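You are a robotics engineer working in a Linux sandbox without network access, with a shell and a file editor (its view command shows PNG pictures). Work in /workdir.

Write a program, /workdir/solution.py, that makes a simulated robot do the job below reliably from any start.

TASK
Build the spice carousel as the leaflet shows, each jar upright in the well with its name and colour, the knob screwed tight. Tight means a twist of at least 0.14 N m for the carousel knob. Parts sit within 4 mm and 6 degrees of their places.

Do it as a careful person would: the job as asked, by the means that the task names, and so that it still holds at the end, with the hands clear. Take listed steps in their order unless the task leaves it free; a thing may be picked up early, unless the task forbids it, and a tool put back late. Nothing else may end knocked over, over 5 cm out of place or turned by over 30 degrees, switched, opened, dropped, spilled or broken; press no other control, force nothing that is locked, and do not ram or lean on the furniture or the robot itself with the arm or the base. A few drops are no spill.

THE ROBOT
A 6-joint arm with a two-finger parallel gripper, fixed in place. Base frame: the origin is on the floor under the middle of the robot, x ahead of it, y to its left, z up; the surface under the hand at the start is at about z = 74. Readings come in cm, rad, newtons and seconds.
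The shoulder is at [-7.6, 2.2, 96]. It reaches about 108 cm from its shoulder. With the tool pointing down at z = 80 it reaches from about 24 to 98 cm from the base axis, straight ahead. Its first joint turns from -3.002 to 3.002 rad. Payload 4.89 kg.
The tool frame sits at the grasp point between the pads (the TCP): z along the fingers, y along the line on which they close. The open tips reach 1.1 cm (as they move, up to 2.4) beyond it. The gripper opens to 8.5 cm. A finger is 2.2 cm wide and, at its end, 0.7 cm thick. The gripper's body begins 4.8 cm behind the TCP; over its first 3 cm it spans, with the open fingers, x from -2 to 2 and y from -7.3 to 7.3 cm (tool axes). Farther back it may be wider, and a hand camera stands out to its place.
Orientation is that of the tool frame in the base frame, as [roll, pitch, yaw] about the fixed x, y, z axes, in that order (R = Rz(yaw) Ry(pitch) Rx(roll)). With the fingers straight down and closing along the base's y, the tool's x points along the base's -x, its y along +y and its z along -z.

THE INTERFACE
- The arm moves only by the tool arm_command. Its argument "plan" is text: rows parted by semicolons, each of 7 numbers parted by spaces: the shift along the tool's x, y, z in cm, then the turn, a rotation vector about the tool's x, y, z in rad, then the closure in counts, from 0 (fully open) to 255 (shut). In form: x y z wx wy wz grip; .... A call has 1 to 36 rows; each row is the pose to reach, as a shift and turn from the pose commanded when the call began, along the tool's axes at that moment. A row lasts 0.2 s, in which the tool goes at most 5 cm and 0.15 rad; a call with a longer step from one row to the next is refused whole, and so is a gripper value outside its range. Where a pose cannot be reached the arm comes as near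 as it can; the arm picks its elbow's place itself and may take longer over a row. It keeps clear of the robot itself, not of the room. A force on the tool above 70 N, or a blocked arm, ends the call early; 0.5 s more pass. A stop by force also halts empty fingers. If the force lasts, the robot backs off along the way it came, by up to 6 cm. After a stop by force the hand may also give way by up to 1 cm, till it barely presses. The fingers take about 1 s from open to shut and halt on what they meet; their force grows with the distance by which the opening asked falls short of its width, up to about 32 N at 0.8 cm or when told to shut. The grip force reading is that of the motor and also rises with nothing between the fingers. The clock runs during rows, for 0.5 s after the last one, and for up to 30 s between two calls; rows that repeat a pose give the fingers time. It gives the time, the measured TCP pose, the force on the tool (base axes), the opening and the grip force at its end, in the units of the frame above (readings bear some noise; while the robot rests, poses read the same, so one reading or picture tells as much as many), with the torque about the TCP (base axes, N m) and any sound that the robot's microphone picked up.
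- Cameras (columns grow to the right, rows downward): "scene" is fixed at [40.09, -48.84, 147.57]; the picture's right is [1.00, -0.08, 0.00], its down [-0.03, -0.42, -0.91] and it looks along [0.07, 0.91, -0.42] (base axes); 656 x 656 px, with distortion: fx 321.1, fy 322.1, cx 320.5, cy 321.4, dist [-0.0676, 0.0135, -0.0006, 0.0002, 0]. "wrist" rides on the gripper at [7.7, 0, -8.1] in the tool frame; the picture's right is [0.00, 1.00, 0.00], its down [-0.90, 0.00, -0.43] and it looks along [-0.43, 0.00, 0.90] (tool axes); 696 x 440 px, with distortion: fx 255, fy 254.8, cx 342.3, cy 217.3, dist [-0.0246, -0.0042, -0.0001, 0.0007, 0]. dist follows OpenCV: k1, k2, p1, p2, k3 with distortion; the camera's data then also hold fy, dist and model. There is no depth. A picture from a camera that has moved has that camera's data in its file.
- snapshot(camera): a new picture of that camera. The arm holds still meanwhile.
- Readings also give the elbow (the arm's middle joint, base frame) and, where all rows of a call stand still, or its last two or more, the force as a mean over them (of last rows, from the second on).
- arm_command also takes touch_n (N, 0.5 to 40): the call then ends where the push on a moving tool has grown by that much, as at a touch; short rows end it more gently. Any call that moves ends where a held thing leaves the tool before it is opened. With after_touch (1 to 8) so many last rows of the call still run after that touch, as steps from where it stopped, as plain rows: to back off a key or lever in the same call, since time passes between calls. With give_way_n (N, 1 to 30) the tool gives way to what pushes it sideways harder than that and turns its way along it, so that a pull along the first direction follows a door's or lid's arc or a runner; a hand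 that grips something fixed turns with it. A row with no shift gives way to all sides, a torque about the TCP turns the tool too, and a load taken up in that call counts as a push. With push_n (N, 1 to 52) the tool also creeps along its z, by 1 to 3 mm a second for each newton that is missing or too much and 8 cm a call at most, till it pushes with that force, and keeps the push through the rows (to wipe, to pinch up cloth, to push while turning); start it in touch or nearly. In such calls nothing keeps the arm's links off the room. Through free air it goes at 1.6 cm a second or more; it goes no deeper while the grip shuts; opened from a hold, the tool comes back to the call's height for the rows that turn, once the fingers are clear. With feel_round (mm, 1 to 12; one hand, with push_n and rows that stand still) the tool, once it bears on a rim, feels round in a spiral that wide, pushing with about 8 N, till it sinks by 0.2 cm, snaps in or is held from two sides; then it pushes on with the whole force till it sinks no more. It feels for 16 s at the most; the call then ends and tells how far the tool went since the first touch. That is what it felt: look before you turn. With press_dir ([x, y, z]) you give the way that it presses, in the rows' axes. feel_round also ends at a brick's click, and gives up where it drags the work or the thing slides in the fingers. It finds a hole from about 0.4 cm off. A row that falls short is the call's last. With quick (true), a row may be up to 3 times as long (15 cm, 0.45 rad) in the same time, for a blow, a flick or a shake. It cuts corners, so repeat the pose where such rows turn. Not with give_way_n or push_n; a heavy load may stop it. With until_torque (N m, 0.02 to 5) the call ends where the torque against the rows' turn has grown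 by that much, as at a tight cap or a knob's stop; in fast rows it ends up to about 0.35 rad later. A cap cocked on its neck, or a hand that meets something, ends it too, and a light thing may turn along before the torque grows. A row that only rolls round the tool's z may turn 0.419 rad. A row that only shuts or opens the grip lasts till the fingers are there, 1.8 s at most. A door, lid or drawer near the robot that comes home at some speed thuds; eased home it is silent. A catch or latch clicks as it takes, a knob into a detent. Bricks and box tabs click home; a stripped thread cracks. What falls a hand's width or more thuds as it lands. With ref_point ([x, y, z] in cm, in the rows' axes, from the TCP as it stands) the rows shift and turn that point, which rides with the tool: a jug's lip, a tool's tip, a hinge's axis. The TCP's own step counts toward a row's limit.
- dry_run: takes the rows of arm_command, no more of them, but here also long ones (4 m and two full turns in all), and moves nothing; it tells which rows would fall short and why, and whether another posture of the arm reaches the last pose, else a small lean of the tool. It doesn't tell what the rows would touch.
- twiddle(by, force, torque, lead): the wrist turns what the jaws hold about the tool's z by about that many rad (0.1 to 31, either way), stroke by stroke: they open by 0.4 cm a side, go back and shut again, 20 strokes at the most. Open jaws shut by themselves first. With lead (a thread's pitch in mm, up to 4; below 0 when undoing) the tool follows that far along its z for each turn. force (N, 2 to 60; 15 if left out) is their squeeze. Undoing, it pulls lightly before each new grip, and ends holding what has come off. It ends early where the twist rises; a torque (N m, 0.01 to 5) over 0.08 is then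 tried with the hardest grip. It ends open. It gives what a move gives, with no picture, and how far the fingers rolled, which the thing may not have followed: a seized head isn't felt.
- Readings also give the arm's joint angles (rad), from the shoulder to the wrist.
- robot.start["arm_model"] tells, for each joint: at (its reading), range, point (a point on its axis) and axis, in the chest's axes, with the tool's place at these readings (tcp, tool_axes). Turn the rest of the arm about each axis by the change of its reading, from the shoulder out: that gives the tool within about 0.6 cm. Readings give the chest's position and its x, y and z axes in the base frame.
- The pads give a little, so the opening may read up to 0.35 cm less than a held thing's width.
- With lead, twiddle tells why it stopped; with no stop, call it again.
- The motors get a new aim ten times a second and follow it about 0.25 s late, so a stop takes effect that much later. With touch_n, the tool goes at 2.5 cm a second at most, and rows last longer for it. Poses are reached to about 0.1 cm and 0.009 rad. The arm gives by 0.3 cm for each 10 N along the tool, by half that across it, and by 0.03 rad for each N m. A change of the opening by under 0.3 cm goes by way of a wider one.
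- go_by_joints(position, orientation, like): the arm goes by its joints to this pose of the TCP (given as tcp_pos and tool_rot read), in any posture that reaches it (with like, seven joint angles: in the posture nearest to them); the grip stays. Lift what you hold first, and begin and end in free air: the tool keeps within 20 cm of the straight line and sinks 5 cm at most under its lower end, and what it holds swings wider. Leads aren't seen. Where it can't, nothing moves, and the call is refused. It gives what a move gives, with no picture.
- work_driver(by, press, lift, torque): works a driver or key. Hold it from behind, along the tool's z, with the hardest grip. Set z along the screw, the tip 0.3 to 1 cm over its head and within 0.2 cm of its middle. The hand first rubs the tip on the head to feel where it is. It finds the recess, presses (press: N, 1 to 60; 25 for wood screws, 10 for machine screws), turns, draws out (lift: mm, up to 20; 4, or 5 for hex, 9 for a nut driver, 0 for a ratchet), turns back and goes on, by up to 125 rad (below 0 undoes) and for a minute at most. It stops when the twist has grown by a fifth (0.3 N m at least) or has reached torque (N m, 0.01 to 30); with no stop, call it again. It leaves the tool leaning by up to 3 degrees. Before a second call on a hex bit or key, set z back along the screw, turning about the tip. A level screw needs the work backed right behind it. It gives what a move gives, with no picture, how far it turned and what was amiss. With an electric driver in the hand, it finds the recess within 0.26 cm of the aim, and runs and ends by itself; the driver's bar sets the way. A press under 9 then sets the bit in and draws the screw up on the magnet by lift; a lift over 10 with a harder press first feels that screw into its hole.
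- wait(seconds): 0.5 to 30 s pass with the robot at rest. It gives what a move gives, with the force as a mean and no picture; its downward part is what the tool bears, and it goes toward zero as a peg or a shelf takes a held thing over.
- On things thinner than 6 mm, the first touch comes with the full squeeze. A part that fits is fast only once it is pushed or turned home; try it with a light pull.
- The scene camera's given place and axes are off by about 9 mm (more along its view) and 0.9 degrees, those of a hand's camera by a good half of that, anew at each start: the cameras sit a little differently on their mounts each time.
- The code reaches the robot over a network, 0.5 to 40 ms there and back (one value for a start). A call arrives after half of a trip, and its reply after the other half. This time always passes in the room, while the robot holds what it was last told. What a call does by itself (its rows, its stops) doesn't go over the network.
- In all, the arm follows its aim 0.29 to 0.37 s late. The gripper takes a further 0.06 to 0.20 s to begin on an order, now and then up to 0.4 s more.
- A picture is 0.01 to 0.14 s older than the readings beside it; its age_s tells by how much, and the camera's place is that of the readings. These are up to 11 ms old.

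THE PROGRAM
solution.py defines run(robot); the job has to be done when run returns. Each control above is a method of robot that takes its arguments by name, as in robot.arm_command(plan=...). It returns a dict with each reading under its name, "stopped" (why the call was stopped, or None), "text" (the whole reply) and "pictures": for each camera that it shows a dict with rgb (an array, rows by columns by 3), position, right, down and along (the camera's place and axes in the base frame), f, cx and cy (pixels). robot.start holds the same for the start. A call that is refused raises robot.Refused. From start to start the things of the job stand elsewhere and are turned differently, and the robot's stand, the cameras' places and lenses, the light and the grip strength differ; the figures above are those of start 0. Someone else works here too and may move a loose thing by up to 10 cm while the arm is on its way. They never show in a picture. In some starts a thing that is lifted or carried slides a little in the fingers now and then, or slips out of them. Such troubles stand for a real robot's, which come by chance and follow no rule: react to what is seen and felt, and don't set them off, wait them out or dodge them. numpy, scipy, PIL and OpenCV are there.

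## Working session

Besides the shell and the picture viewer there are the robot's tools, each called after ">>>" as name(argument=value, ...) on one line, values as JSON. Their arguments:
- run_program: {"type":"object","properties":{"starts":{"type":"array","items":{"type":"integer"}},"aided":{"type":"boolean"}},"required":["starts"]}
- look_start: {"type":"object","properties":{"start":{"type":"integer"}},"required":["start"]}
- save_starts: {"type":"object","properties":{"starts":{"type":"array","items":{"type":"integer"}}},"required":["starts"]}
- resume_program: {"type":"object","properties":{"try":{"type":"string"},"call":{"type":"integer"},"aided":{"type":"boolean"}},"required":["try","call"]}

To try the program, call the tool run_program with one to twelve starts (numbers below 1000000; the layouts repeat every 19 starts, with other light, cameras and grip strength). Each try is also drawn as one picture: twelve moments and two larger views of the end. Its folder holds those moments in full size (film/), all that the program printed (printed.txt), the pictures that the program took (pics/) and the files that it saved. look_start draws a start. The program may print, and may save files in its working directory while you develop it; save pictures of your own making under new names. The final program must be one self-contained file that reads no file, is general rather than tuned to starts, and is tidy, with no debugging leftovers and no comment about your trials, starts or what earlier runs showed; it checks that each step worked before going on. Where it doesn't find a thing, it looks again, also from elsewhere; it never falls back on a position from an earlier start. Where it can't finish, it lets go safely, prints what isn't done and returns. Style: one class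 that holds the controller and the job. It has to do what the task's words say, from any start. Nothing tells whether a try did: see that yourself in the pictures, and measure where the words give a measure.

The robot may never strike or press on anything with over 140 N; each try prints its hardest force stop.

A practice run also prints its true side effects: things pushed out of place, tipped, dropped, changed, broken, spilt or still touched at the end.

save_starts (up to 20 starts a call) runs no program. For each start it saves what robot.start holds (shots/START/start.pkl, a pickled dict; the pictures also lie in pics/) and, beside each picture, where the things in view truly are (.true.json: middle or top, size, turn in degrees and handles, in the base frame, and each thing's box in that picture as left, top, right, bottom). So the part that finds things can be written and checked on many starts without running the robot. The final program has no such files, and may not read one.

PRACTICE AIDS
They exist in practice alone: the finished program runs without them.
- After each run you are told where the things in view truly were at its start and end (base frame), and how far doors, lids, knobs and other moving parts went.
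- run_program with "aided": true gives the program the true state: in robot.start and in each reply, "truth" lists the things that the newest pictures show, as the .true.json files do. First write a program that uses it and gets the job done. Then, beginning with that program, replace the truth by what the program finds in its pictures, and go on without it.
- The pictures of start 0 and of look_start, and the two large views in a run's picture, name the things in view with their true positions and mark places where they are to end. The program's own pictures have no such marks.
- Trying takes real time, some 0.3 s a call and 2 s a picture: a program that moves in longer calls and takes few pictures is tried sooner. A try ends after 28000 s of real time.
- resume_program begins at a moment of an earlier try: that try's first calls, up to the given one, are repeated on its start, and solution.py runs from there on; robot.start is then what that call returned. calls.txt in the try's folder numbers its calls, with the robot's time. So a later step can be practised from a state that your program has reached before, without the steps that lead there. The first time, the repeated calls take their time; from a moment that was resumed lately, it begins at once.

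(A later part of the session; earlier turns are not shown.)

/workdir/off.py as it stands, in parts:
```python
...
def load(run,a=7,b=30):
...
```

```bash
cd /workdir && cat src/00_head.py src/01_shapes.py src/10_class.py src/20_arm.py
```

```text
"""Builds the spice carousel: bearing, walnut tier, six jars, spacer, bamboo tier, six jars, knob.

Lengths are in cm and angles in rad. A pose is a 4 x 4 matrix. A part's frame has its origin in the
middle of its underside and z along its axis. Parts are found by matching their outlines to the
edges in the wrist camera's pictures.
"""
import itertools
from types import SimpleNamespace as Record

import cv2
import numpy as np
from scipy.ndimage import maximum_filter
from scipy.optimize import least_squares, linear_sum_assignment
from scipy.spatial import cKDTree
from scipy.spatial.transform import Rotation

UP = np.array([0.0, 0.0, 1.0])
TABLE_Z = 74.0
BOARD_HALF = np.array([33.25, 19.4])
BOARD_THICKNESS = 1.3

# The hand as boxes in the tool frame, mirrored in y: (x0, x1, y0, y1, z0, z1).
# Those of a finger are measured from the pad's face and from its tip.
FINGER_BOXES = np.array([(-1.1, 1.1, 0.0, 0.7, -3.8, 0.0),
                         (-0.8, 0.8, 0.0, 1.3, -4.2, -0.3),
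                         (-1.95, 1.95, -0.1, 1.6, -7.0, -3.9),
                         (-1.4, 1.4, 0.0, 3.2, -7.0, -4.3)])
BODY_BOXES = np.array([(-2.0, 2.0, -4.3, 4.3, -10.0, -4.8),
                       (-1.4, 1.4, -7.2, 7.2, -10.0, -5.0),
                       (-5.1, -2.5, -1.6, 1.6, -11.8, -7.9),
                       (5.8, 9.4, -2.3, 2.3, -12.0, -7.6),
                       (3.0, 6.0, -1.5, 1.5, -13.0, -9.5)])
SEARCH_HALF = BOARD_HALF + 20
PLAN_CELL = 0.18

# The kit. All parts are turned shapes. solids and sides: (radius, from height, to height), the first for
# bulk and the second for visible flanks. rims: (radius, height, the face it bounds: 1 top, -1 bottom,
# 0 none). holes: the same for the mouths of bores. grip: (width, lowest, highest hold along the axis).
WELL_CIRCLE, WELL_RADIUS, WELL_FLOOR, TIER_THICKNESS = 5.7, 2.16, 0.4, 1.55
SHAPES = {
    "foot": Record(solids=[(6.8, 0, 1.2), (0.5, 1.2, 20)], sides=[(0.5, 2, 17.5), (0.4, 18.4, 19.8)],
                   rims=[(6.76, 1.17, 1), (6.8, 0.1, -1)], holes=[]),
    "bearing": Record(solids=[(1.7, 0, 1.4)], sides=[(1.7, 0.2, 1.2)], grip=(3.4, 0.7, 1.0),
                      rims=[(1.66, 1.36, 1), (1.66, 0.04, -1)], holes=[(0.64, 1.4, 1), (0.64, 0, -1)]),
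    "tier": Record(solids=[(8.4, 0, TIER_THICKNESS), (1.4, TIER_THICKNESS, 4.2)], sides=[(1.4, 1.8, 4.0)],
                   rims=[(8.36, 1.5, 1), (8.38, 0.07, -1), (1.37, 4.14, 1)], holes=[(0.63, 4.14, 1)],
                   grip=(2.8, 2.8, 3.4)),
    "spacer": Record(solids=[(1.22, 0, 7)], sides=[(1.22, 0.3, 6.7)], grip=(2.4, 1.5, 6.2),
                     rims=[(1.2, 6.98, 1), (1.2, 0.02, -1)], holes=[(0.64, 7, 1), (0.64, 0, -1)]),
    "knob": Record(solids=[(1.35, 0, 0.7), (0.9, 0.7, 4.7), (1.7, 4.7, 6.6)], grip=(3.4, 5.5, 5.9),
                   sides=[(0.9, 1.4, 3.9), (1.7, 5.1, 6.3)], holes=[],
                   rims=[(1.69, 6.38, 1), (1.7, 5.05, -1), (1.35, 0.2, -1)]),
    "jar": Record(solids=[(2, 0, 7.2)], sides=[(2.02, 1.7, 4.1), (2, 5.6, 7)], holes=[], grip=(4.0, 1.0, 6.2),
                  rims=[(1.98, 7.13, 1), (2, 5.46, 0), (2.02, 4.2, 0), (2.02, 1.56, 0), (1.9, 0.2, -1)]),
}


class SpiceCarousel:
    """The arm's controller, its eyes and the job."""

    class Trouble(Exception):
        """A step did not go as planned."""

    def __init__(self, robot):
        self.robot = robot
        self.random = np.random.default_rng(0)
        self.read(robot.start)
        self.aim = self.tool.copy()
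        self.opening = self.width
        self.measure_arm(robot.start)
        self.mount = np.eye(4)
        self.board = None
        self.clutter = np.zeros((0, 3))
        self.parts = {}
        self.held = None
        self.shapes = {kind: self.make_shape(kind) for kind in SHAPES}

    # ------------------------------------------------------------------ geometry

    @staticmethod
    def pose(position=(0, 0, 0), turn=(0, 0, 0)):
        """Poses from positions and rotation vectors."""
        position, turn = np.broadcast_arrays(np.asarray(position, float), np.asarray(turn, float))
        pose = np.tile(np.eye(4), position.shape[:-1] + (1, 1))
        pose[..., :3, :3] = Rotation.from_rotvec(turn.copy()).as_matrix()
        pose[..., :3, 3] = position
        return pose

    @staticmethod
    def shifted(pose, shift):
        pose = pose.copy()
        pose[..., :3, 3] += shift
        return pose

    @staticmethod
    def to_world(pose, points):
        return points @ np.swapaxes(pose[..., :3, :3], -1, -2) + (
            pose[:3, 3] if pose.ndim == 2 else pose[:, None, :3, 3])

    @staticmethod
    def to_local(pose, points):
        return (points - pose[:3, 3]) @ pose[:3, :3]

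    @staticmethod
    def unit(vectors):
        return vectors / (np.linalg.norm(vectors, axis=-1, keepdims=True) + 1e-12)

    @staticmethod
    def heading(angle):
        return np.stack([np.cos(angle), np.sin(angle), np.zeros_like(angle)], -1)

    @staticmethod
    def step(start, end):
        """Shift and rotation vector from one pose to another, in the axes of the first."""
        change = np.linalg.inv(start) @ end
        return change[..., :3, 3], Rotation.from_matrix(change[..., :3, :3]).as_rotvec()

    def pointing_down(self, position, yaw, lean=0.0):
        """The tool with its camera on the side opposite yaw; lean swings the fingers toward yaw."""
        return self.pose(position, np.multiply.outer(yaw, UP)) @ self.pose(turn=(0, np.pi - lean, 0))

    # ------------------------------------------------------------------ kinematics

    def measure_arm(self, start):
        model = start["arm_model"]
        point, axis = np.array(model["point"]), np.array(model["axis"])
        self.base = point[0] + start["chest position"]
        self.upper_arm = np.linalg.norm(np.cross(point[3] - point[1], axis[1]))
        self.forearm = np.linalg.norm(np.cross(point[4] - point[3], axis[1]))
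        self.wrist_offset = (point[5] - point[0]) @ axis[1]
        self.wrist_length = abs((point[6] - point[4]) @ axis[5])
        self.hand_length = (model["tcp"] - point[5]) @ axis[6]
        self.limits = np.delete(model["range"], 2, axis=0)

    def joints(self, pose):
        """The six joint angles for tool poses, elbow up, and the reach that is left to spare."""
        along = pose[..., :3, 2]
        wrist = pose[..., :3, 3] - self.hand_length * along - self.base
        radius = np.maximum(np.hypot(wrist[..., 0], wrist[..., 1]), self.wrist_offset)
        pan = np.arctan2(wrist[..., 1], wrist[..., 0]) - np.arcsin(self.wrist_offset / radius)
        ahead, left = self.heading(pan), self.heading(pan + np.pi / 2)
        link = self.unit(np.cross(along, left))
        end = wrist - self.wrist_length * link
        out, up = np.sum(end * ahead, -1), end[..., 2]
        a, b, span = self.upper_arm, self.forearm, np.hypot(out, up)
        elbow = np.arccos(np.clip((span ** 2 - a * a - b * b) / (2 * a * b), -1, 1))
        lift = np.arctan2(out, up) - np.arctan2(b * np.sin(elbow), a + b * np.cos(elbow))
        pitch = lift + elbow + np.arctan2(link[..., 2], np.sum(link * ahead, -1))
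        swing = np.arccos(np.clip(np.sum(along * left, -1), -1, 1))
        roll = np.arctan2(np.sum(link * pose[..., :3, 1], -1), -np.sum(link * pose[..., :3, 0], -1))
        return np.stack([pan, lift, elbow, pitch, swing, roll], -1), a + b - span

    def links(self, joints):
        """The tool's pose at these joint angles, and the forearm and wrist as line segments."""
        pan, lift, elbow, pitch, swing, roll = joints
        ahead, left = self.heading(pan), self.heading(pan + np.pi / 2)
        middle = self.base + self.upper_arm * (np.sin(lift) * ahead + np.cos(lift) * UP)
        end = middle + self.forearm * (np.sin(lift + elbow) * ahead + np.cos(lift + elbow) * UP)
        rise = pitch - lift - elbow
        link = np.cos(rise) * ahead + np.sin(rise) * UP
        along = np.cos(swing) * left + np.sin(swing) * (np.sin(rise) * ahead - np.cos(rise) * UP)
        corner = end + self.wrist_offset * left
        wrist = corner + self.wrist_length * link
        across = -np.cos(roll) * link - np.sin(roll) * np.cross(along, link)
        tool = np.eye(4)
        tool[:3] = np.c_[across, np.cross(along, across), along, wrist + self.hand_length * along]
        return tool, [(middle, end), (end - 3 * left, corner), (corner - 3 * link, wrist),
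                      (wrist - 3 * along, wrist + 5 * along)]

    def reachable(self, pose, spare=0.4):
        joints, left = self.joints(pose)
        margin = np.array([0.9, 0.1, 0.0, 0.1, 0.5, 0.1])
        inside = (joints > self.limits[:, 0] + margin) & (joints < self.limits[:, 1] - margin)
        return inside.all(-1) & (left > spare) & (joints[..., 2] < 2.65) & (joints[..., 4] > 0.45)

    # ------------------------------------------------------------------ moving

    def read(self, reply):
        self.reply = reply
        self.tool = self.pose(reply["tcp_pos"], Rotation.from_euler("xyz", reply["tool_rot"]).as_rotvec())
        self.width = reply["grip_width"]

    def command(self, poses, **options):
        """Goes through the poses, one a row. Returns why the arm stopped early, or None."""
        closure = np.interp(self.opening, (0, 2.49, 4.05, 6.26, 8.5), (250, 180, 135, 70, 0))
        for first in range(0, len(poses), 36):
            batch = np.array(poses[first:first + 36])
            rows = np.hstack(self.step(self.aim, batch))
            plan = "; ".join(" ".join(f"{v:.4f}" for v in row) + f" {closure:.0f}" for row in rows)
            self.read(self.robot.arm_command(plan=plan, **options))
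            shift, turn = self.step(batch[-1], self.tool)
            if self.reply["stopped"] or np.linalg.norm(shift) > 0.8 or np.linalg.norm(turn) > 0.05:
                self.aim = self.tool.copy()
                return self.reply["stopped"] or "the arm fell short"
            self.aim = batch[-1] @ self.pose(0.3 * shift, 0.3 * turn)
        return None

    def line(self, goal, stride=3.0, **options):
        """Goes straight to the goal, by stride cm a row."""
        shift, turn = self.step(self.aim, goal)
        rows = int(max(np.linalg.norm(shift) / stride, np.linalg.norm(turn) / 0.12)) + 1
        share = np.arange(1, rows + 1)[:, None] / rows
        return self.command(self.aim @ self.pose(share * shift, share * turn), **options)

    def set_opening(self, opening):
        self.opening = opening
        self.command([self.aim] * 5)

    def sweep(self, stations, stride):
        """The poses along a path that is straight in joint space between the stations."""
        poses = []
        for start, end in zip(stations, stations[1:]):
            a, b = self.joints(start)[0], self.joints(end)[0]
            share = np.linspace(0, 1, 25)
            coarse = np.array([self.links(a + s * (b - a))[0] for s in share])
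            shift, turn = self.step(coarse[:-1], coarse[1:])
            effort = np.maximum(np.linalg.norm(shift, axis=1) / stride, np.linalg.norm(turn, axis=1) / 0.125)
            effort = np.r_[0, np.cumsum(effort + 1e-9)]
            even = np.interp(np.linspace(0, effort[-1], int(effort[-1]) + 2)[1:-1], effort, share)
            poses += [self.links(a + s * (b - a))[0] for s in even] + [end]
        return poses

    def raised(self, pose, height):
        """The pose lifted to at least this height, and drawn in as far as the reach demands."""
        pose = self.shifted(pose, UP * max(height - pose[2, 3], 0))
        inward = self.unit((self.base - pose[:3, 3]) * (1, 1, 0))
        for _ in range(40):
            if self.joints(pose)[1] > 0.3:
                break
            pose = self.shifted(pose, inward)
        return pose
```

```bash
cd /workdir && cat src/30_camera.py src/40_match.py
```

```text
    # ------------------------------------------------------------------ pictures

    def snap(self):
        return self.view_of(self.robot.snapshot(camera="wrist")["pictures"]["wrist"])

    def view_of(self, picture):
        """A picture with its camera, its edges and the mask of what the hand leaves free."""
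        axes = Rotation.from_matrix(np.c_[picture["right"], picture["down"], picture["along"]])
        given = self.pose(picture["position"], axes.as_rotvec())
        lens = np.array([[picture["f"], 0, picture["cx"]],
                         [0, picture.get("fy", picture["f"]), picture["cy"]], [0, 0, 1]])
        rgb = np.ascontiguousarray(picture["rgb"], np.uint8)
        view = Record(rgb=rgb, given=given, pose=given @ self.mount, lens=lens,
                      dist=np.asarray(picture.get("dist", np.zeros(5)), float),
                      tone=np.log(cv2.GaussianBlur(rgb.astype(np.float32), (0, 0), 0.6) + 30),
                      tool=self.tool, width=self.width)
        view.edges = {0: self.edge_field(view.tone)}
        self.mask_hand(view)
        return view

    def mask_hand(self, view):
        covered = np.zeros(view.rgb.shape[:2], np.uint8)
        for corners in self.box_corners(self.hand_boxes(view.width)[:len(FINGER_BOXES) + 2]):
            pixels = self.project(view, self.to_world(view.tool, corners))
            cv2.fillConvexPoly(covered, cv2.convexHull(pixels.round().astype(np.int32)), 1)
        grow = 41 if np.allclose(self.mount, np.eye(4)) else 7
        covered = cv2.dilate(covered, np.ones((grow, grow), np.uint8))
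        view.free = np.pad(1 - covered[3:-3, 3:-3], 3).astype(np.float32)

    @staticmethod
    def edge_field(tone, faint=0.02):
        """Per pixel, cosine and sine of twice the edge's direction, fading out for faint edges."""
        dx = cv2.Sobel(tone, cv2.CV_32F, 1, 0, scale=0.125)
        dy = cv2.Sobel(tone, cv2.CV_32F, 0, 1, scale=0.125)
        xx, yy, xy = (np.einsum("ijk,ijk->ij", a, b) for a, b in ((dx, dx), (dy, dy), (dx, dy)))
        return np.dstack([xx - yy, 2 * xy]) / (xx + yy + 3 * faint ** 2)[..., None]

    def project(self, view, points):
        local = self.to_local(view.pose, points).astype(np.float32)
        depth = np.maximum(local[..., 2], 0.1)
        x, y = local[..., 0] / depth, local[..., 1] / depth
        k1, k2, p1, p2, k3 = view.dist.tolist()
        (fx, _, cx), (_, fy, cy) = view.lens[:2].tolist()
        r2 = np.minimum(x * x + y * y, 4.0)
        scale = 1 + r2 * (k1 + r2 * (k2 + r2 * k3)) + 2 * (p1 * y + p2 * x)
        return np.stack([fx * (x * scale + p2 * r2) + cx, fy * (y * scale + p1 * r2) + cy], -1)

    @staticmethod
    def sample(image, pixels, method=cv2.INTER_LINEAR):
        grid = pixels.astype(np.float32).reshape(pixels.shape[0], -1, 2)
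        return cv2.remap(image, grid, None, method).reshape(pixels.shape[:-1] + image.shape[2:])

    def plan_view(self, view, frame, half, cell):
        """Where the cells of a level grid round the frame's origin lie in a picture."""
        columns, rows = (2 * np.round(np.asarray(half) / cell / 4).astype(int) + 1).tolist()
        x, y = np.meshgrid(np.arange(columns + 2) - (columns + 1) / 2, np.arange(rows + 2) - (rows + 1) / 2)
        coarse = self.project(view, self.to_world(frame, 4 * cell * np.dstack([x, y, 0 * x])))
        return np.ascontiguousarray(cv2.resize(coarse, None, fx=4, fy=4)[4:-4, 4:-4])

    @staticmethod
    def cell_position(index, shape, cell):
        """The place of a cell (row, column) of a plan view, in the plan's frame."""
        row, column = index
        return cell * np.stack([column - (shape[1] - 1) / 2, row - (shape[0] - 1) / 2, 0 * row], -1)

    def calibrate(self, views):
        """Finds how the camera really sits on the hand: rays to the same feature have to meet."""
        sift = cv2.SIFT_create(nfeatures=900, contrastThreshold=0.015, enable_precise_upscale=True)
        rays, marks = [], []
        for view in views:
            mask = cv2.erode(view.free.astype(np.uint8), np.ones((9, 9), np.uint8))
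            keys, mark = sift.detectAndCompute(cv2.cvtColor(view.rgb, cv2.COLOR_RGB2GRAY), mask)
            if len(keys) > 1:
                flat = cv2.undistortPointsIter(np.array([[key.pt] for key in keys]), view.lens, view.dist,
                                               None, None, (cv2.TERM_CRITERIA_COUNT, 30, 0))[:, 0]
            rays.append(self.unit(np.c_[flat, np.ones(len(flat))]) if len(keys) > 1 else None)
            marks.append(mark)
        pairs = [(i, j, rays[i][best.queryIdx], rays[j][best.trainIdx])
                 for i, j in itertools.combinations(range(len(views)), 2)
                 if rays[i] is not None and rays[j] is not None
                 for best, second in cv2.BFMatcher().knnMatch(marks[i], marks[j], k=2)
                 if best.distance < 0.7 * second.distance]
        if len(pairs) < 200:
            raise self.Trouble("too few features to calibrate the camera")
        first, second, ray_a, ray_b = map(np.array, zip(*pairs))
        given = np.array([view.given for view in views])

        def misses(mount):
            cameras = given @ self.pose(mount[:3], mount[3:])
            a = np.einsum("nij,nj->ni", cameras[first, :3, :3], ray_a)
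            b = np.einsum("nij,nj->ni", cameras[second, :3, :3], ray_b)
            baseline = cameras[second, :3, 3] - cameras[first, :3, 3]
            normal_a, normal_b = np.cross(baseline, a), np.cross(baseline, b)
            spread = np.sqrt(np.sum(normal_a ** 2 + normal_b ** 2, 1) + 1e-9)
            return views[0].lens[0, 0] * np.sum(normal_a * b, 1) / spread

        mount = np.zeros(6)
        for scale in (3.0, 1.0, 0.3):
            mount = least_squares(misses, mount, loss="cauchy", f_scale=scale, x_scale=[1] * 3 + [0.02] * 3).x
        self.mount = self.pose(mount[:3], mount[3:])
        for view in views:
            view.pose = view.given @ self.mount
            self.mask_hand(view)

    # ------------------------------------------------------------------ matching outlines

    def make_shape(self, kind):
        """Adds to a part's measures the sample points of its outline and of its surface."""
        shape = Record(kind=kind, **vars(SHAPES[kind]))
        shape.height = shape.solids[-1][2]
        shape.radius = max(solid[0] for solid in shape.solids)
        circles = [(r, h * UP, face, True) for r, h, face in shape.rims]
        circles += [(r, h * UP, face, False) for r, h, face in shape.holes]
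        if kind == "tier":
            circles += [(WELL_RADIUS, self.well_place(k, TIER_THICKNESS), 1, False) for k in range(6)]
        rows = [(centre + r * out, out, face, flank) for r, centre, face, flank in circles
                for out in self.heading(np.linspace(0, 2 * np.pi, int(22 * r ** 0.6), endpoint=False))]
        shape.points, shape.outward, shape.face, shape.flank = map(np.array, zip(*rows))
        shape.flanks = np.array([(r, h, sign) for r, low, high in shape.sides for sign in (-1, 1)
                                 for h in np.linspace(low, high, int((high - low) / 0.6) + 2)])
        skin = []
        for r, low, high in shape.solids:
            loops = [(r, h) for h in np.linspace(low, high, int((high - low) / 0.6) + 2)]
            loops += [(inner, h) for inner in np.arange(r - 0.8, 0, -0.8) for h in (low, high)]
            skin += [a * self.heading(np.arange(0, 2 * np.pi, (0.4 if a == r else 0.9) / a)) + h * UP for a, h in loops]
        shape.skin = np.vstack(skin)
        return shape

    def well_place(self, index, height=WELL_FLOOR):
        return WELL_CIRCLE * self.heading((index - 1.5) * np.pi / 3) + height * UP

    def middle(self, part):
        return self.to_world(part.pose, part.shape.height / 2 * UP)

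    def outline(self, shape, poses, view):
        """For each pose, the outline's points, their pixels, their normals there, and which are in sight."""
        eye = np.einsum("nij,ni->nj", poses[:, :3, :3], view.pose[:3, 3] - poses[:, :3, 3])
        ray = self.unit(eye[:, None] - shape.points)
        seen = (ray[..., 2] * shape.face > 0.15) | (shape.flank & (np.sum(ray * shape.outward, -1) > 0.05))
        radius, height, sign = shape.flanks.T
        away = np.hypot(eye[:, :1], eye[:, 1:2])
        outward = self.heading(np.arctan2(eye[:, 1:2], eye[:, :1]) + sign * np.arccos(radius / np.maximum(away, radius)))
        spread = (len(poses),) + shape.points.shape
        points = np.hstack([np.broadcast_to(shape.points, spread), radius[:, None] * outward + height[:, None] * UP])
        tangents = np.vstack([np.cross(UP, shape.outward), np.tile(UP, (len(radius), 1))])
        broadside = np.maximum(away - radius, 0) / np.hypot(away, eye[:, 2:] - height)
        ahead = self.project(view, self.to_world(poses, points + 0.05 * tangents))
        points = self.to_world(poses, points)
        pixels = self.project(view, points)
        normals = self.unit(ahead - pixels)[..., ::-1] * np.float32((1, -1))
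        return points, pixels, normals, np.hstack([seen, broadside]) * self.sample(view.free, pixels)

    def hidden(self, points, view, parts):
        """Which of the points lie behind one of the parts."""
        blocked = np.zeros(len(points), bool)
        for part in parts:
            eye = self.to_local(part.pose, view.pose[:3, 3])
            start = self.to_local(part.pose, points)
            ray = eye - start + 1e-9
            for radius, low, high in part.shape.solids:
                ends = (np.array([[low + 0.12], [high - 0.25]]) - start[:, 2]) / ray[:, 2]
                first, last = np.maximum(ends.min(0), 0), np.minimum(ends.max(0), 1)
                nearest = np.clip(-np.sum(start[:, :2] * ray[:, :2], 1) / np.sum(ray[:, :2] ** 2, 1), first, last)
                distance = np.linalg.norm(start[:, :2] + nearest[:, None] * ray[:, :2], axis=1)
                blocked |= (first < last) & (distance < radius - 0.12)
        return blocked

    def in_front_of(self, part, view):
        """The part itself and the others that may hide some of it."""
        eye = view.pose[:3, 3]
        sight = self.unit(self.middle(part) - eye)
        size = max(part.shape.radius, part.shape.height / 2)
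        return [part] + [other for other in self.parts.values() if other is not part and
                         np.linalg.norm(np.cross(self.middle(other) - eye, sight)) <
                         size + max(other.shape.radius, other.shape.height / 2)]

    def edge_response(self, view, pixels, normals, blur=0):
        """About 1 where an edge runs along the outline, 0 where none does, -1 where one crosses it."""
        if blur not in view.edges:
            view.edges[blur] = cv2.GaussianBlur(view.edges[0], (0, 0), blur)
        field = self.sample(view.edges[blur], pixels)
        x, y = normals[..., 0], normals[..., 1]
        return field[..., 0] * (x * x - y * y) + field[..., 1] * 2 * x * y

    def pixels_per_cm(self, view, point):
        return view.lens[0, 0] / max(self.to_local(view.pose, point)[2], 5.0)

    def agreement(self, part, views):
        """How well the part's outline lies on edges (0 to 1), and how much of it is in sight, in outlines."""
        total, amount = 0.0, 0.0
        for view in views:
            points, pixels, normals, weight = (a[0] for a in self.outline(part.shape, part.pose[None], view))
            if weight.any():
                weight = weight * ~self.hidden(points, view, self.in_front_of(part, view)) / len(weight)
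                slack = 0.06 * self.pixels_per_cm(view, self.middle(part)) * np.array([-1, 0, 1])[:, None, None]
                total += weight @ self.edge_response(view, pixels + slack * normals, normals).max(0)
                amount += weight.sum()
        return total / (amount + 0.01), amount

    def varied(self, part, changes, axes):
        """The part's pose after shifts and turns about its middle, given along these axes."""
        pivot = self.middle(part)
        return self.pose(pivot + changes[:, :3] @ axes.T, changes[:, 3:] @ axes.T) @ self.shifted(part.pose, -pivot)

    def search(self, part, views, spread, axes=np.eye(3), tries=160):
        """Coarse fit: tries poses at random, ever closer round the best ones."""
        mean, spread = np.zeros(6), np.array(spread, float)
        for _ in range(5):
            changes = mean + spread * self.random.standard_normal((tries, 6)) * (np.arange(tries) > 0)[:, None]
            poses = self.varied(part, changes, axes)
            total, amount = 0.0, 10.0
            for view in views:
                blur = 0.3 * spread[:3].max() * self.pixels_per_cm(view, self.middle(part))
                _, pixels, normals, weight = self.outline(part.shape, poses, view)
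                response = self.edge_response(view, pixels, normals, 1.5 if blur > 1 else 0)
                total, amount = total + np.sum(weight * response, 1), amount + weight.sum(1)
            best = changes[np.argsort(-total / amount)[:8]]
            mean, spread = best[0], 0.3 * spread + 0.35 * best.std(0)
        part.pose = self.varied(part, mean[None], axes)[0]

    def refine(self, part, views, spread, axes=np.eye(3), ranges=(0.3, 0.2, 0.12, 0.1)):
        """Fine fit: draws the outline onto the nearest edges. spread tells how freely the pose may change."""
        spread = np.array(spread, float)
        for reach in ranges:
            nudged = self.varied(part, 0.01 * np.eye(6), axes) @ np.linalg.inv(part.pose)
            slopes, offsets, weights, scales = [], [], [], []
            for view in views:
                points, pixels, normals, weight = (a[0] for a in self.outline(part.shape, part.pose[None], view))
                weight = weight * ~self.hidden(points, view, self.in_front_of(part, view))
                window = max(reach * self.pixels_per_cm(view, self.middle(part)), 1.3)
                offset, strength = self.nearest_edge(view, pixels, normals, window)
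                moved = self.project(view, self.to_world(nudged, points)) - pixels
                slopes.append(100 * np.sum(moved * normals, -1).T * spread)
                offsets.append(offset)
                weights.append(weight * strength)
                scales.append(np.full(len(offset), 0.4 * window))
            slopes, offsets, weights, scales = map(np.concatenate, (slopes, offsets, weights, scales))
            change = np.zeros(6)
            for ease in (3, 2, 1.5, 1, 1, 1):
                trust = weights / (1 + ((offsets - slopes @ change) / (ease * scales)) ** 2) ** 2 / scales ** 2
                change = np.linalg.solve(slopes.T * trust @ slopes + np.eye(6), slopes.T * trust @ offsets)
            part.pose = self.varied(part, (change * spread)[None], axes)[0]

    def nearest_edge(self, view, pixels, normals, window):
        """Along each normal, the offset in pixels of the most likely edge, and how far it is to be trusted."""
        steps = 0.5 * np.arange(-int(4 * window) - 2, int(4 * window) + 3)
        probes = pixels[:, None] + steps[:, None] * normals[:, None]
        profile = self.sample(view.tone, probes, cv2.INTER_CUBIC)
        slope = np.linalg.norm(profile[:, 2:] - profile[:, :-2], axis=-1)
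        left, centre, right = slope[:, :-2], slope[:, 1:-1], slope[:, 2:]
        steps, probes = steps[2:-2], probes[:, 2:-2]
        strength = np.maximum(self.edge_response(view, probes, normals[:, None]), 0) * self.sample(view.free, probes)
        strength *= (centre >= left) & (centre > right)
        best = np.arange(len(pixels)), np.argmax(strength * centre ** 0.5 * np.exp(-0.5 * (steps / window) ** 2), 1)
        fraction = (right - left)[best] / np.maximum((2 * centre - left - right)[best], 1e-6)
        return steps[best[1]] + 0.25 * np.clip(fraction, -1, 1), strength[best]

    def best_views(self, point, views, count=8):
        seeing = [view for view in views if self.sample(view.free, self.project(view, point[None]))[0] > 0.5]
        return sorted(seeing, key=lambda view: np.linalg.norm(view.pose[:3, 3] - point))[:count]

    def edge_plan(self, views, height):
        """The edges that the pictures agree on at this height over the board, seen from above."""
        frame = self.shifted(self.board, height * UP)
        total, amount = 0.0, 0.3
        for view in views:
            pixels = self.plan_view(view, frame, SEARCH_HALF, PLAN_CELL)
            eye = self.to_local(frame, view.pose[:3, 3])
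            y, x = (PLAN_CELL * (np.arange(n, dtype=np.float32) - n / 2) for n in pixels.shape[:2])
            steep = 1 / (1 + ((x - eye[0]) ** 2 + (y[:, None] - eye[1]) ** 2) / eye[2] ** 2)
            weight = (self.sample(view.free, pixels) * steep.astype(np.float32) ** 3)[..., None]
            total = total + weight * self.edge_field(self.sample(view.tone, pixels))
            amount = amount + weight
        return total / amount

    def guesses(self, plan, shape, poses, count, level=None):
        """Where on the board's plan the outline fits best in one of these poses; level picks out one rim."""
        half = int(max(shape.radius, 4.5) / PLAN_CELL) + 3
        above = Record(pose=self.pose((0, 0, 1000), (np.pi, 0, 0)), dist=np.zeros(5),
                       lens=np.array([[1000 / PLAN_CELL, 0, half], [0, -1000 / PLAN_CELL, half]]),
                       free=np.ones((2 * half + 1,) * 2, np.float32))
        fits = []
        for points, pixels, normals, weight in zip(*self.outline(shape, poses, above)):
            if level is not None:
                weight = weight * (abs(points[:, 2] - level) < 0.5)
            x, y = normals.T
            fit = 0
            for channel, value in enumerate((x * x - y * y, 2 * x * y)):
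                kernel = np.zeros_like(above.free)
                np.add.at(kernel, tuple(pixels.round().astype(int).T[::-1]), value * weight / weight.sum())
                fit = fit + cv2.filter2D(plan[..., channel], -1, cv2.GaussianBlur(kernel, (0, 0), 0.8))
            fits.append(fit)
        which, fit = np.argmax(fits, 0), np.max(fits, 0)
        peaks = np.argwhere(fit == maximum_filter(fit, int(2 / PLAN_CELL)))
        peaks = peaks[np.argsort(-fit[tuple(peaks.T)])[:count]]
        return [(fit[tuple(peak)], self.board @ self.shifted(poses[which[tuple(peak)]],
                                                             self.cell_position(peak, fit.shape, PLAN_CELL)))
                for peak in peaks]
```

```bash
cd /workdir && cat src/50_board.py src/60_tmp.py src/99_run.py devtail.py off.py t3.py t4.py
```

```text
    # ------------------------------------------------------------------ the board and its surroundings

    def match_board(self, views, frame, half, cell, yaws):
        """The best place for the board's outline, wood inside and grey outside, and how well it fits."""
        total, count = 0.0, 0.0
        for view in views:
            pixels = self.plan_view(view, frame, half, cell)
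            free = self.sample(view.free, pixels)
            total = total + free * self.sample(view.tone[..., 0] - view.tone[..., 2], pixels)
            count = count + free
        warmth = np.where(count > 0.5, total / np.maximum(count, 0.5), np.nan).astype(np.float32)
        size = warmth.shape[::-1]
        reach = np.round(BOARD_HALF / cell).astype(int).tolist()
        best = (-np.inf, frame)
        for yaw in yaws:
            turn = cv2.getRotationMatrix2D(((size[0] - 1) / 2, (size[1] - 1) / 2), np.degrees(yaw), 1)
            turned = cv2.warpAffine(warmth, turn, size, borderValue=np.nan)
            sides = []
            for axis, distance, window in ((1, reach[0], (1, 2 * reach[1] + 1)), (0, reach[1], (2 * reach[0] + 1, 1))):
                drop = np.nan_to_num(np.roll(turned, 2, axis) - np.roll(turned, -2, axis))
                drop = cv2.GaussianBlur(cv2.blur(np.tanh(drop / 0.25), window), (0, 0), 1)
                sides += [np.roll(drop, -distance, axis), -np.roll(drop, distance, axis)]
            fit = (np.mean(sides, 0) + np.min(sides, 0)) / 2
            index = np.unravel_index(np.argmax(fit), fit.shape)
            if fit[index] > best[0]:
                best = fit[index], frame @ self.pose(turn=yaw * UP) @ self.pose(self.cell_position(index, fit.shape, cell))
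        return best

    def find_board(self):
        """Looks round from high up. The board's y axis is made to point away from the robot."""
        bearings = np.linspace(-1.2, 1.2, 7) * (-1 if self.tool[1, 3] > 0 else 1)
        views = []
        for distance, twist in ((56, 1.3), (62, -1.3), (45, 0.0)):
            for bearing in bearings:
                place = (self.base + distance * self.heading(bearing)) * (1, 1, 0) + (TABLE_Z + 52) * UP
                self.travel(self.pointing_down(place, bearing + twist, -0.1))
                views.append(self.snap())
            level = self.pose((self.base[0] + 30, 0, TABLE_Z + BOARD_THICKNESS))
            fit, board = self.match_board(views, level, (120, 120), 0.5, np.radians(np.arange(0, 180, 1.5)))
            if fit > 0.3:
                faces_robot = self.to_local(board, self.base)[1] < 0
                self.board = board if faces_robot else board @ self.pose(turn=np.pi * UP)
                return
        raise self.Trouble("the board with the parts is not in sight")

    def viewpoint(self, target, distance, yaw, slant=0.0):
        """A clear pose from which the camera sees the target, from as nearly above as the reach allows."""
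        outward = self.unit((target - self.base) * (1, 1, 0))
        for lean, more, swing in itertools.product(np.arange(0, 1.0, 0.1), (0, 6, 12), (0, 0.5, -0.5, 1.5, -1.5)):
            sight = self.pose(target, lean * np.cross(outward, UP)) @ self.pointing_down((0, 0, 0), yaw + swing, slant)
            pose = sight @ self.pose((0, 0, -distance - more), (0, 0.12, 0)) @ self.pose(-self.camera_offset)
            if self.reachable(pose, 1.0) and self.clearance(pose, self.opening) > 2.5:
                return pose
        return None

    def look(self, sights):
        """Pictures for a list of (target, distance, yaw, slant); those out of reach are left out."""
        views = []
        for sight in sights:
            pose = self.viewpoint(*sight)
            if pose is not None:
                self.travel(pose)
                views.append(self.snap())
        return views

    def look_over_board(self, twist=0.0):
        """Pictures along three rows over the board and a margin round it, the hand turned anew for each."""
        sights = []
        for row, (y, turn) in enumerate(((-15, -1.4), (1, 0.1), (17, 1.5))):
            for x in np.linspace(-35, 35, 6) * (-1) ** row:
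                target = self.to_world(self.board, np.array([x, y, 0]))
                sights.append((target, 38, self.bearing(target) + turn + twist, 0.0))
        return self.look(sights)

    def bearing(self, point):
        return np.arctan2(point[1] - self.base[1], point[0] - self.base[0])

    @staticmethod
    def tip_reach(width):
        """How far the fingertips stand beyond the TCP at this opening."""
        return np.sqrt(5.72 ** 2 - (min(width, 8.5) / 2 - 0.55) ** 2) - 3.28

    def hand_boxes(self, width):
        tip = self.tip_reach(width)
        return np.vstack([FINGER_BOXES + (0, 0, width / 2, width / 2, tip, tip), BODY_BOXES])

    @staticmethod
    def box_corners(boxes):
        corners = boxes[:, list(itertools.product((0, 1), (2, 3), (4, 5)))]
        return np.vstack([corners, corners * (1, -1, 1)])
    camera_offset=np.array([7.66,0,-8.14])
    def clearance(self,pose,w):
        return pose[2,3]-98
    def travel(self,goal):
        z=max(min(goal[2,3],self.aim[2,3]),104)
        st=[self.aim,self.raised(self.aim,115),goal] if goal[2,3]>120 else [self.aim,goal]
        r=self.command(self.sweep(st,4.2))
        if r: print('stop',r)
    def run(self):
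        self.find_board()
        V=self.look_over_board()
        t=self.to_world(self.board,np.array([-20.,0,0]));b=self.bearing(t)
        V+=self.look([(t,36,b+y,s) for y,s in((2.6,.0),(1.3,.45),(0,-.4),(-1.3,.45),(-2.6,0))])
        self.calibrate(V)


def run(robot):
    SpiceCarousel(robot).run()


# ---- dev wrapper
import pickle as _pk, time as _tm, traceback as _tb
class _Dev(SpiceCarousel):
    log=[]
    def snap(self):
        r=self.robot.snapshot(camera="wrist"); p=r["pictures"]["wrist"]
        self.log.append(dict(pic=p,tool=self.tool,width=self.width,truth=r.get('truth'),board=self.board))
        return self.view_of(p)
def run(robot):
    c=_Dev(robot)
    try: c.run()
    finally: _pk.dump(c.log,open('log.pkl','wb'))
from sol import *
import sol,pickle,time,os,sys
from mos import mosaic
np.set_printoptions(precision=2,suppress=True,linewidth=170)
def load(run,a=7,b=30):
    L=pickle.load(open(f'runs/{run}/log.pkl','rb'))
    c=SpiceCarousel(Record(start=pickle.load(open('shots/1/start.pkl','rb'))))
    f=f'runs/{run}/mount.npy'
    if os.path.exists(f): c.mount=np.load(f)
    if 'mount' in L[-1]: c.mount=L[-1]['mount']
    V=[view(c,e) for e in L[a:b]];T={}
    for e in L[max(a-7,0):b]:
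        for t in e['truth'] or []: T[t['name']]=t
    c.board=L[-1]['board']
    if np.allclose(c.mount,np.eye(4)): c.calibrate(V);np.save(f,c.mount)
    c.L=L
    return c,V,T
def view(c,e):
    c.tool,c.width=e['tool'],e['width'];return c.view_of(e['pic'])
def crop(c,v,p,half=9,cell=.06):
    px=c.plan_view(v,c.pose(p),(half,half),cell);return np.ascontiguousarray(c.sample(v.rgb,px,cv2.INTER_CUBIC)[::-1,:,::-1])
S=(1,2,4,5,6,7,10,11,12,13,16,17)
from off import *
for s in map(int,sys.argv[1:]):
    c,V,T=load(f'008_start{s}');t0=time.time()
    P={h:c.edge_plan(V,h) for h in (1.4,6.4,7.1)};print('==',s,round(time.time()-t0,1))
    for kind,h,n in (('foot',1.4,2),('tier',1.4,3),('bearing',1.4,3),('spacer',7.1,3),('knob',6.4,3),('jar',7.1,15)):
        sh=c.shapes[kind];yaws=np.radians(np.arange(0,60,3.)) if kind=='tier' else np.zeros(1);o=[]
        for f,pose in c.guesses(P[h],sh,c.pose(turn=yaws[:,None]*UP),n,h):
            p=Record(shape=sh,pose=pose);W=c.best_views(c.middle(p),V)
            c.refine(p,W,(.3,.3,.3,0,0,.05*(kind=='tier')));a,m=c.agreement(p,W)
            nm=min(T,key=lambda k:np.linalg.norm(T[k]['centre']-c.middle(p)));e=c.middle(p)-T[nm]['centre']
            o.append(f"{f:.2f}/{a:.2f}"+(f" {nm[:4]} {np.hypot(*e[:2]):.2f} {e[2]:+.2f}" if np.linalg.norm(e)<2 else ''))
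        print(kind,' | '.join(o))
    print(round(time.time()-t0,1))
from off import *
def leaning(c,sh,tilt,h,step):
    a=np.radians(np.arange(0,360,step))
    return c.pose(h*UP,a[:,None]*UP)@c.pose(turn=(0,np.radians(tilt),0))@c.pose(-sh.height/2*UP)
for s in map(int,sys.argv[1:]):
    c,V,T=load(f'008_start{s}');t0=time.time()
    P={h:c.edge_plan(V,h) for h in (.7,1.4,2.2,5,6.4,7.1)};print('==',s,round(time.time()-t0,1))
    for kind,h,n in (('foot',1.4,1),('tier',1.4,2),('spacer',7.1,1),('knob',6.4,1),('jar',7.1,12)):
        sh=c.shapes[kind];yaws=np.radians(np.arange(0,60,3.)) if kind=='tier' else np.zeros(1);o=[]
        for f,pose in c.guesses(P[h],sh,c.pose(turn=yaws[:,None]*UP),n,h):
            p=Record(shape=sh,pose=pose);W=c.best_views(c.middle(p),V)
            c.refine(p,W,(.3,.3,.3,0,0,.05*(kind=='tier')));a,m=c.agreement(p,W)
            if a>.6:c.parts[len(c.parts)]=p
    for kind,tilt,mid,h,step in (('jar',90,.7,1.4,10),('jar',90,2,2.2,10),('jar',60,2.3,2.2,15),('jar',30,3,5,30),('bearing',28,.1,.7,30)):
        sh=c.shapes[kind];o=[]
        if not any(t['tilt']>5 and kind in n for n,t in T.items()):continue
        for f,pose in c.guesses(P[h],sh,leaning(c,sh,tilt,mid,step),80):
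            p=Record(shape=sh,pose=pose)
            if any(np.linalg.norm((c.middle(p)-c.middle(q))[:2])<q.shape.radius+1 for q in c.parts.values()):continue
            W=c.best_views(c.middle(p),V,6)
            if len(W)<3: continue
            c.search(p,W,(.3,.3,.6,.2,.2,.1));c.refine(p,W,(.3,.3,.3,.1,.1,.1));a,m=c.agreement(p,W)
            nm=min(T,key=lambda k:np.linalg.norm(T[k]['centre']-c.middle(p)));e=np.linalg.norm(c.middle(p)-T[nm]['centre'])
            o.append((a,f"#{len(o)} {f:.2f}/{a:.2f}"+(f" {nm[:4]} {e:.2f} t{np.degrees(np.arccos(p.pose[2,2])):.0f} h{np.degrees(np.arctan2(p.pose[1,2],p.pose[0,2])):.0f}" if e<4 else '')))
            if len(o)>9:break
        print(kind,tilt,mid,' | '.join(x for a,x in sorted(o)[::-1][:5]))
    print(round(time.time()-t0,1))
```

View /workdir/start0/pics/000_scene.png

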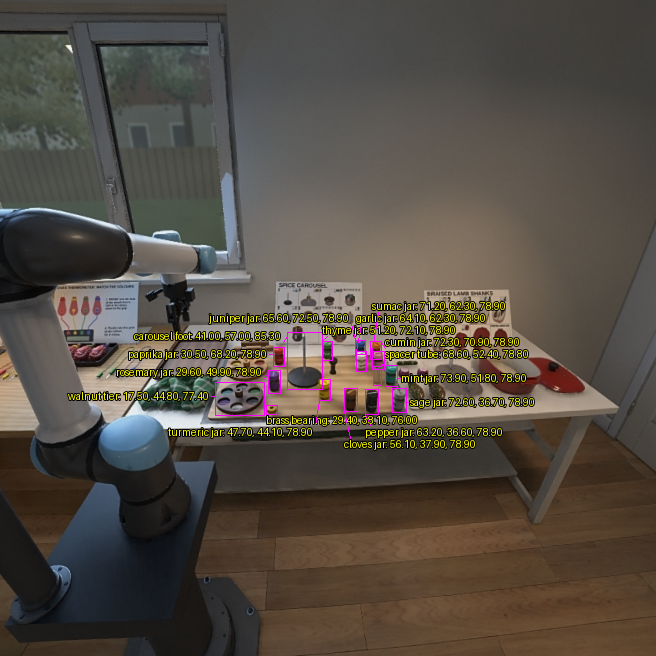

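```bash
cd /workdir && cat > t5.py <<'E'
from off import *
s=int(sys.argv[1])
c,V,T=load(f'008_start{s}')
ims=[np.ascontiguousarray(v.rgb[...,::-1]) for v in V[:18]]
cv2.imwrite('/tmp/m.png',np.vstack([np.hstack(ims[i:i+2]) for i in (0,6,8,10)]))
for k,t in T.items(): print(k,t['centre'],t['tilt'])
E
python t5.py 5; cat mos.py
```

```text
carousel foot [46.0, 52.0, 85.3] 0
brass bearing [57.1, 39.5, 76.0] 0
spacer tube [49.2, 40.9, 78.8] 0
thyme jar [67.6, 38.0, 78.9] 0
sage jar [45.1, 34.4, 78.9] 0
mint jar [75.9, 61.1, 78.9] 0
rosemary jar [57.5, 32.9, 78.9] 0
garlic jar [82.5, 57.2, 77.2] 90
pepper jar [63.4, 45.6, 78.9] 0
walnut tier [27.0, 38.2, 77.4] 0
paprika jar [60.5, 53.4, 78.9] 0
cumin jar [84.1, 68.5, 76.0] 91
turmeric jar [77.4, 42.6, 78.9] 0
cloves jar [53.2, 63.1, 78.9] 0
sumac jar [78.9, 32.5, 78.9] 0
juniper jar [64.5, 62.2, 78.9] 0
import sys,cv2,numpy as np
def mosaic(ims,cols,out,scale=1):
    ims=[cv2.resize(i,None,fx=scale,fy=scale,interpolation=cv2.INTER_CUBIC if scale>1 else cv2.INTER_AREA) for i in ims]
    H=max(i.shape[0] for i in ims);W=max(i.shape[1] for i in ims)
    ims=[np.pad(i,((0,H-i.shape[0]),(0,W-i.shape[1]),(0,0))) for i in ims]
    while len(ims)%cols: ims.append(ims[0]*0)
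    cv2.imwrite(out,np.vstack([np.hstack(ims[k:k+cols]) for k in range(0,len(ims),cols)]))
if __name__=='__main__':
    ims=[]
    for f in sys.argv[4:]:
        i=cv2.imread(f); cv2.putText(i,f.split('/')[-1][:-4],(2,12),0,0.45,(0,255,255),1); ims.append(i)
    mosaic(ims,int(sys.argv[2]),sys.argv[1],float(sys.argv[3]))
```

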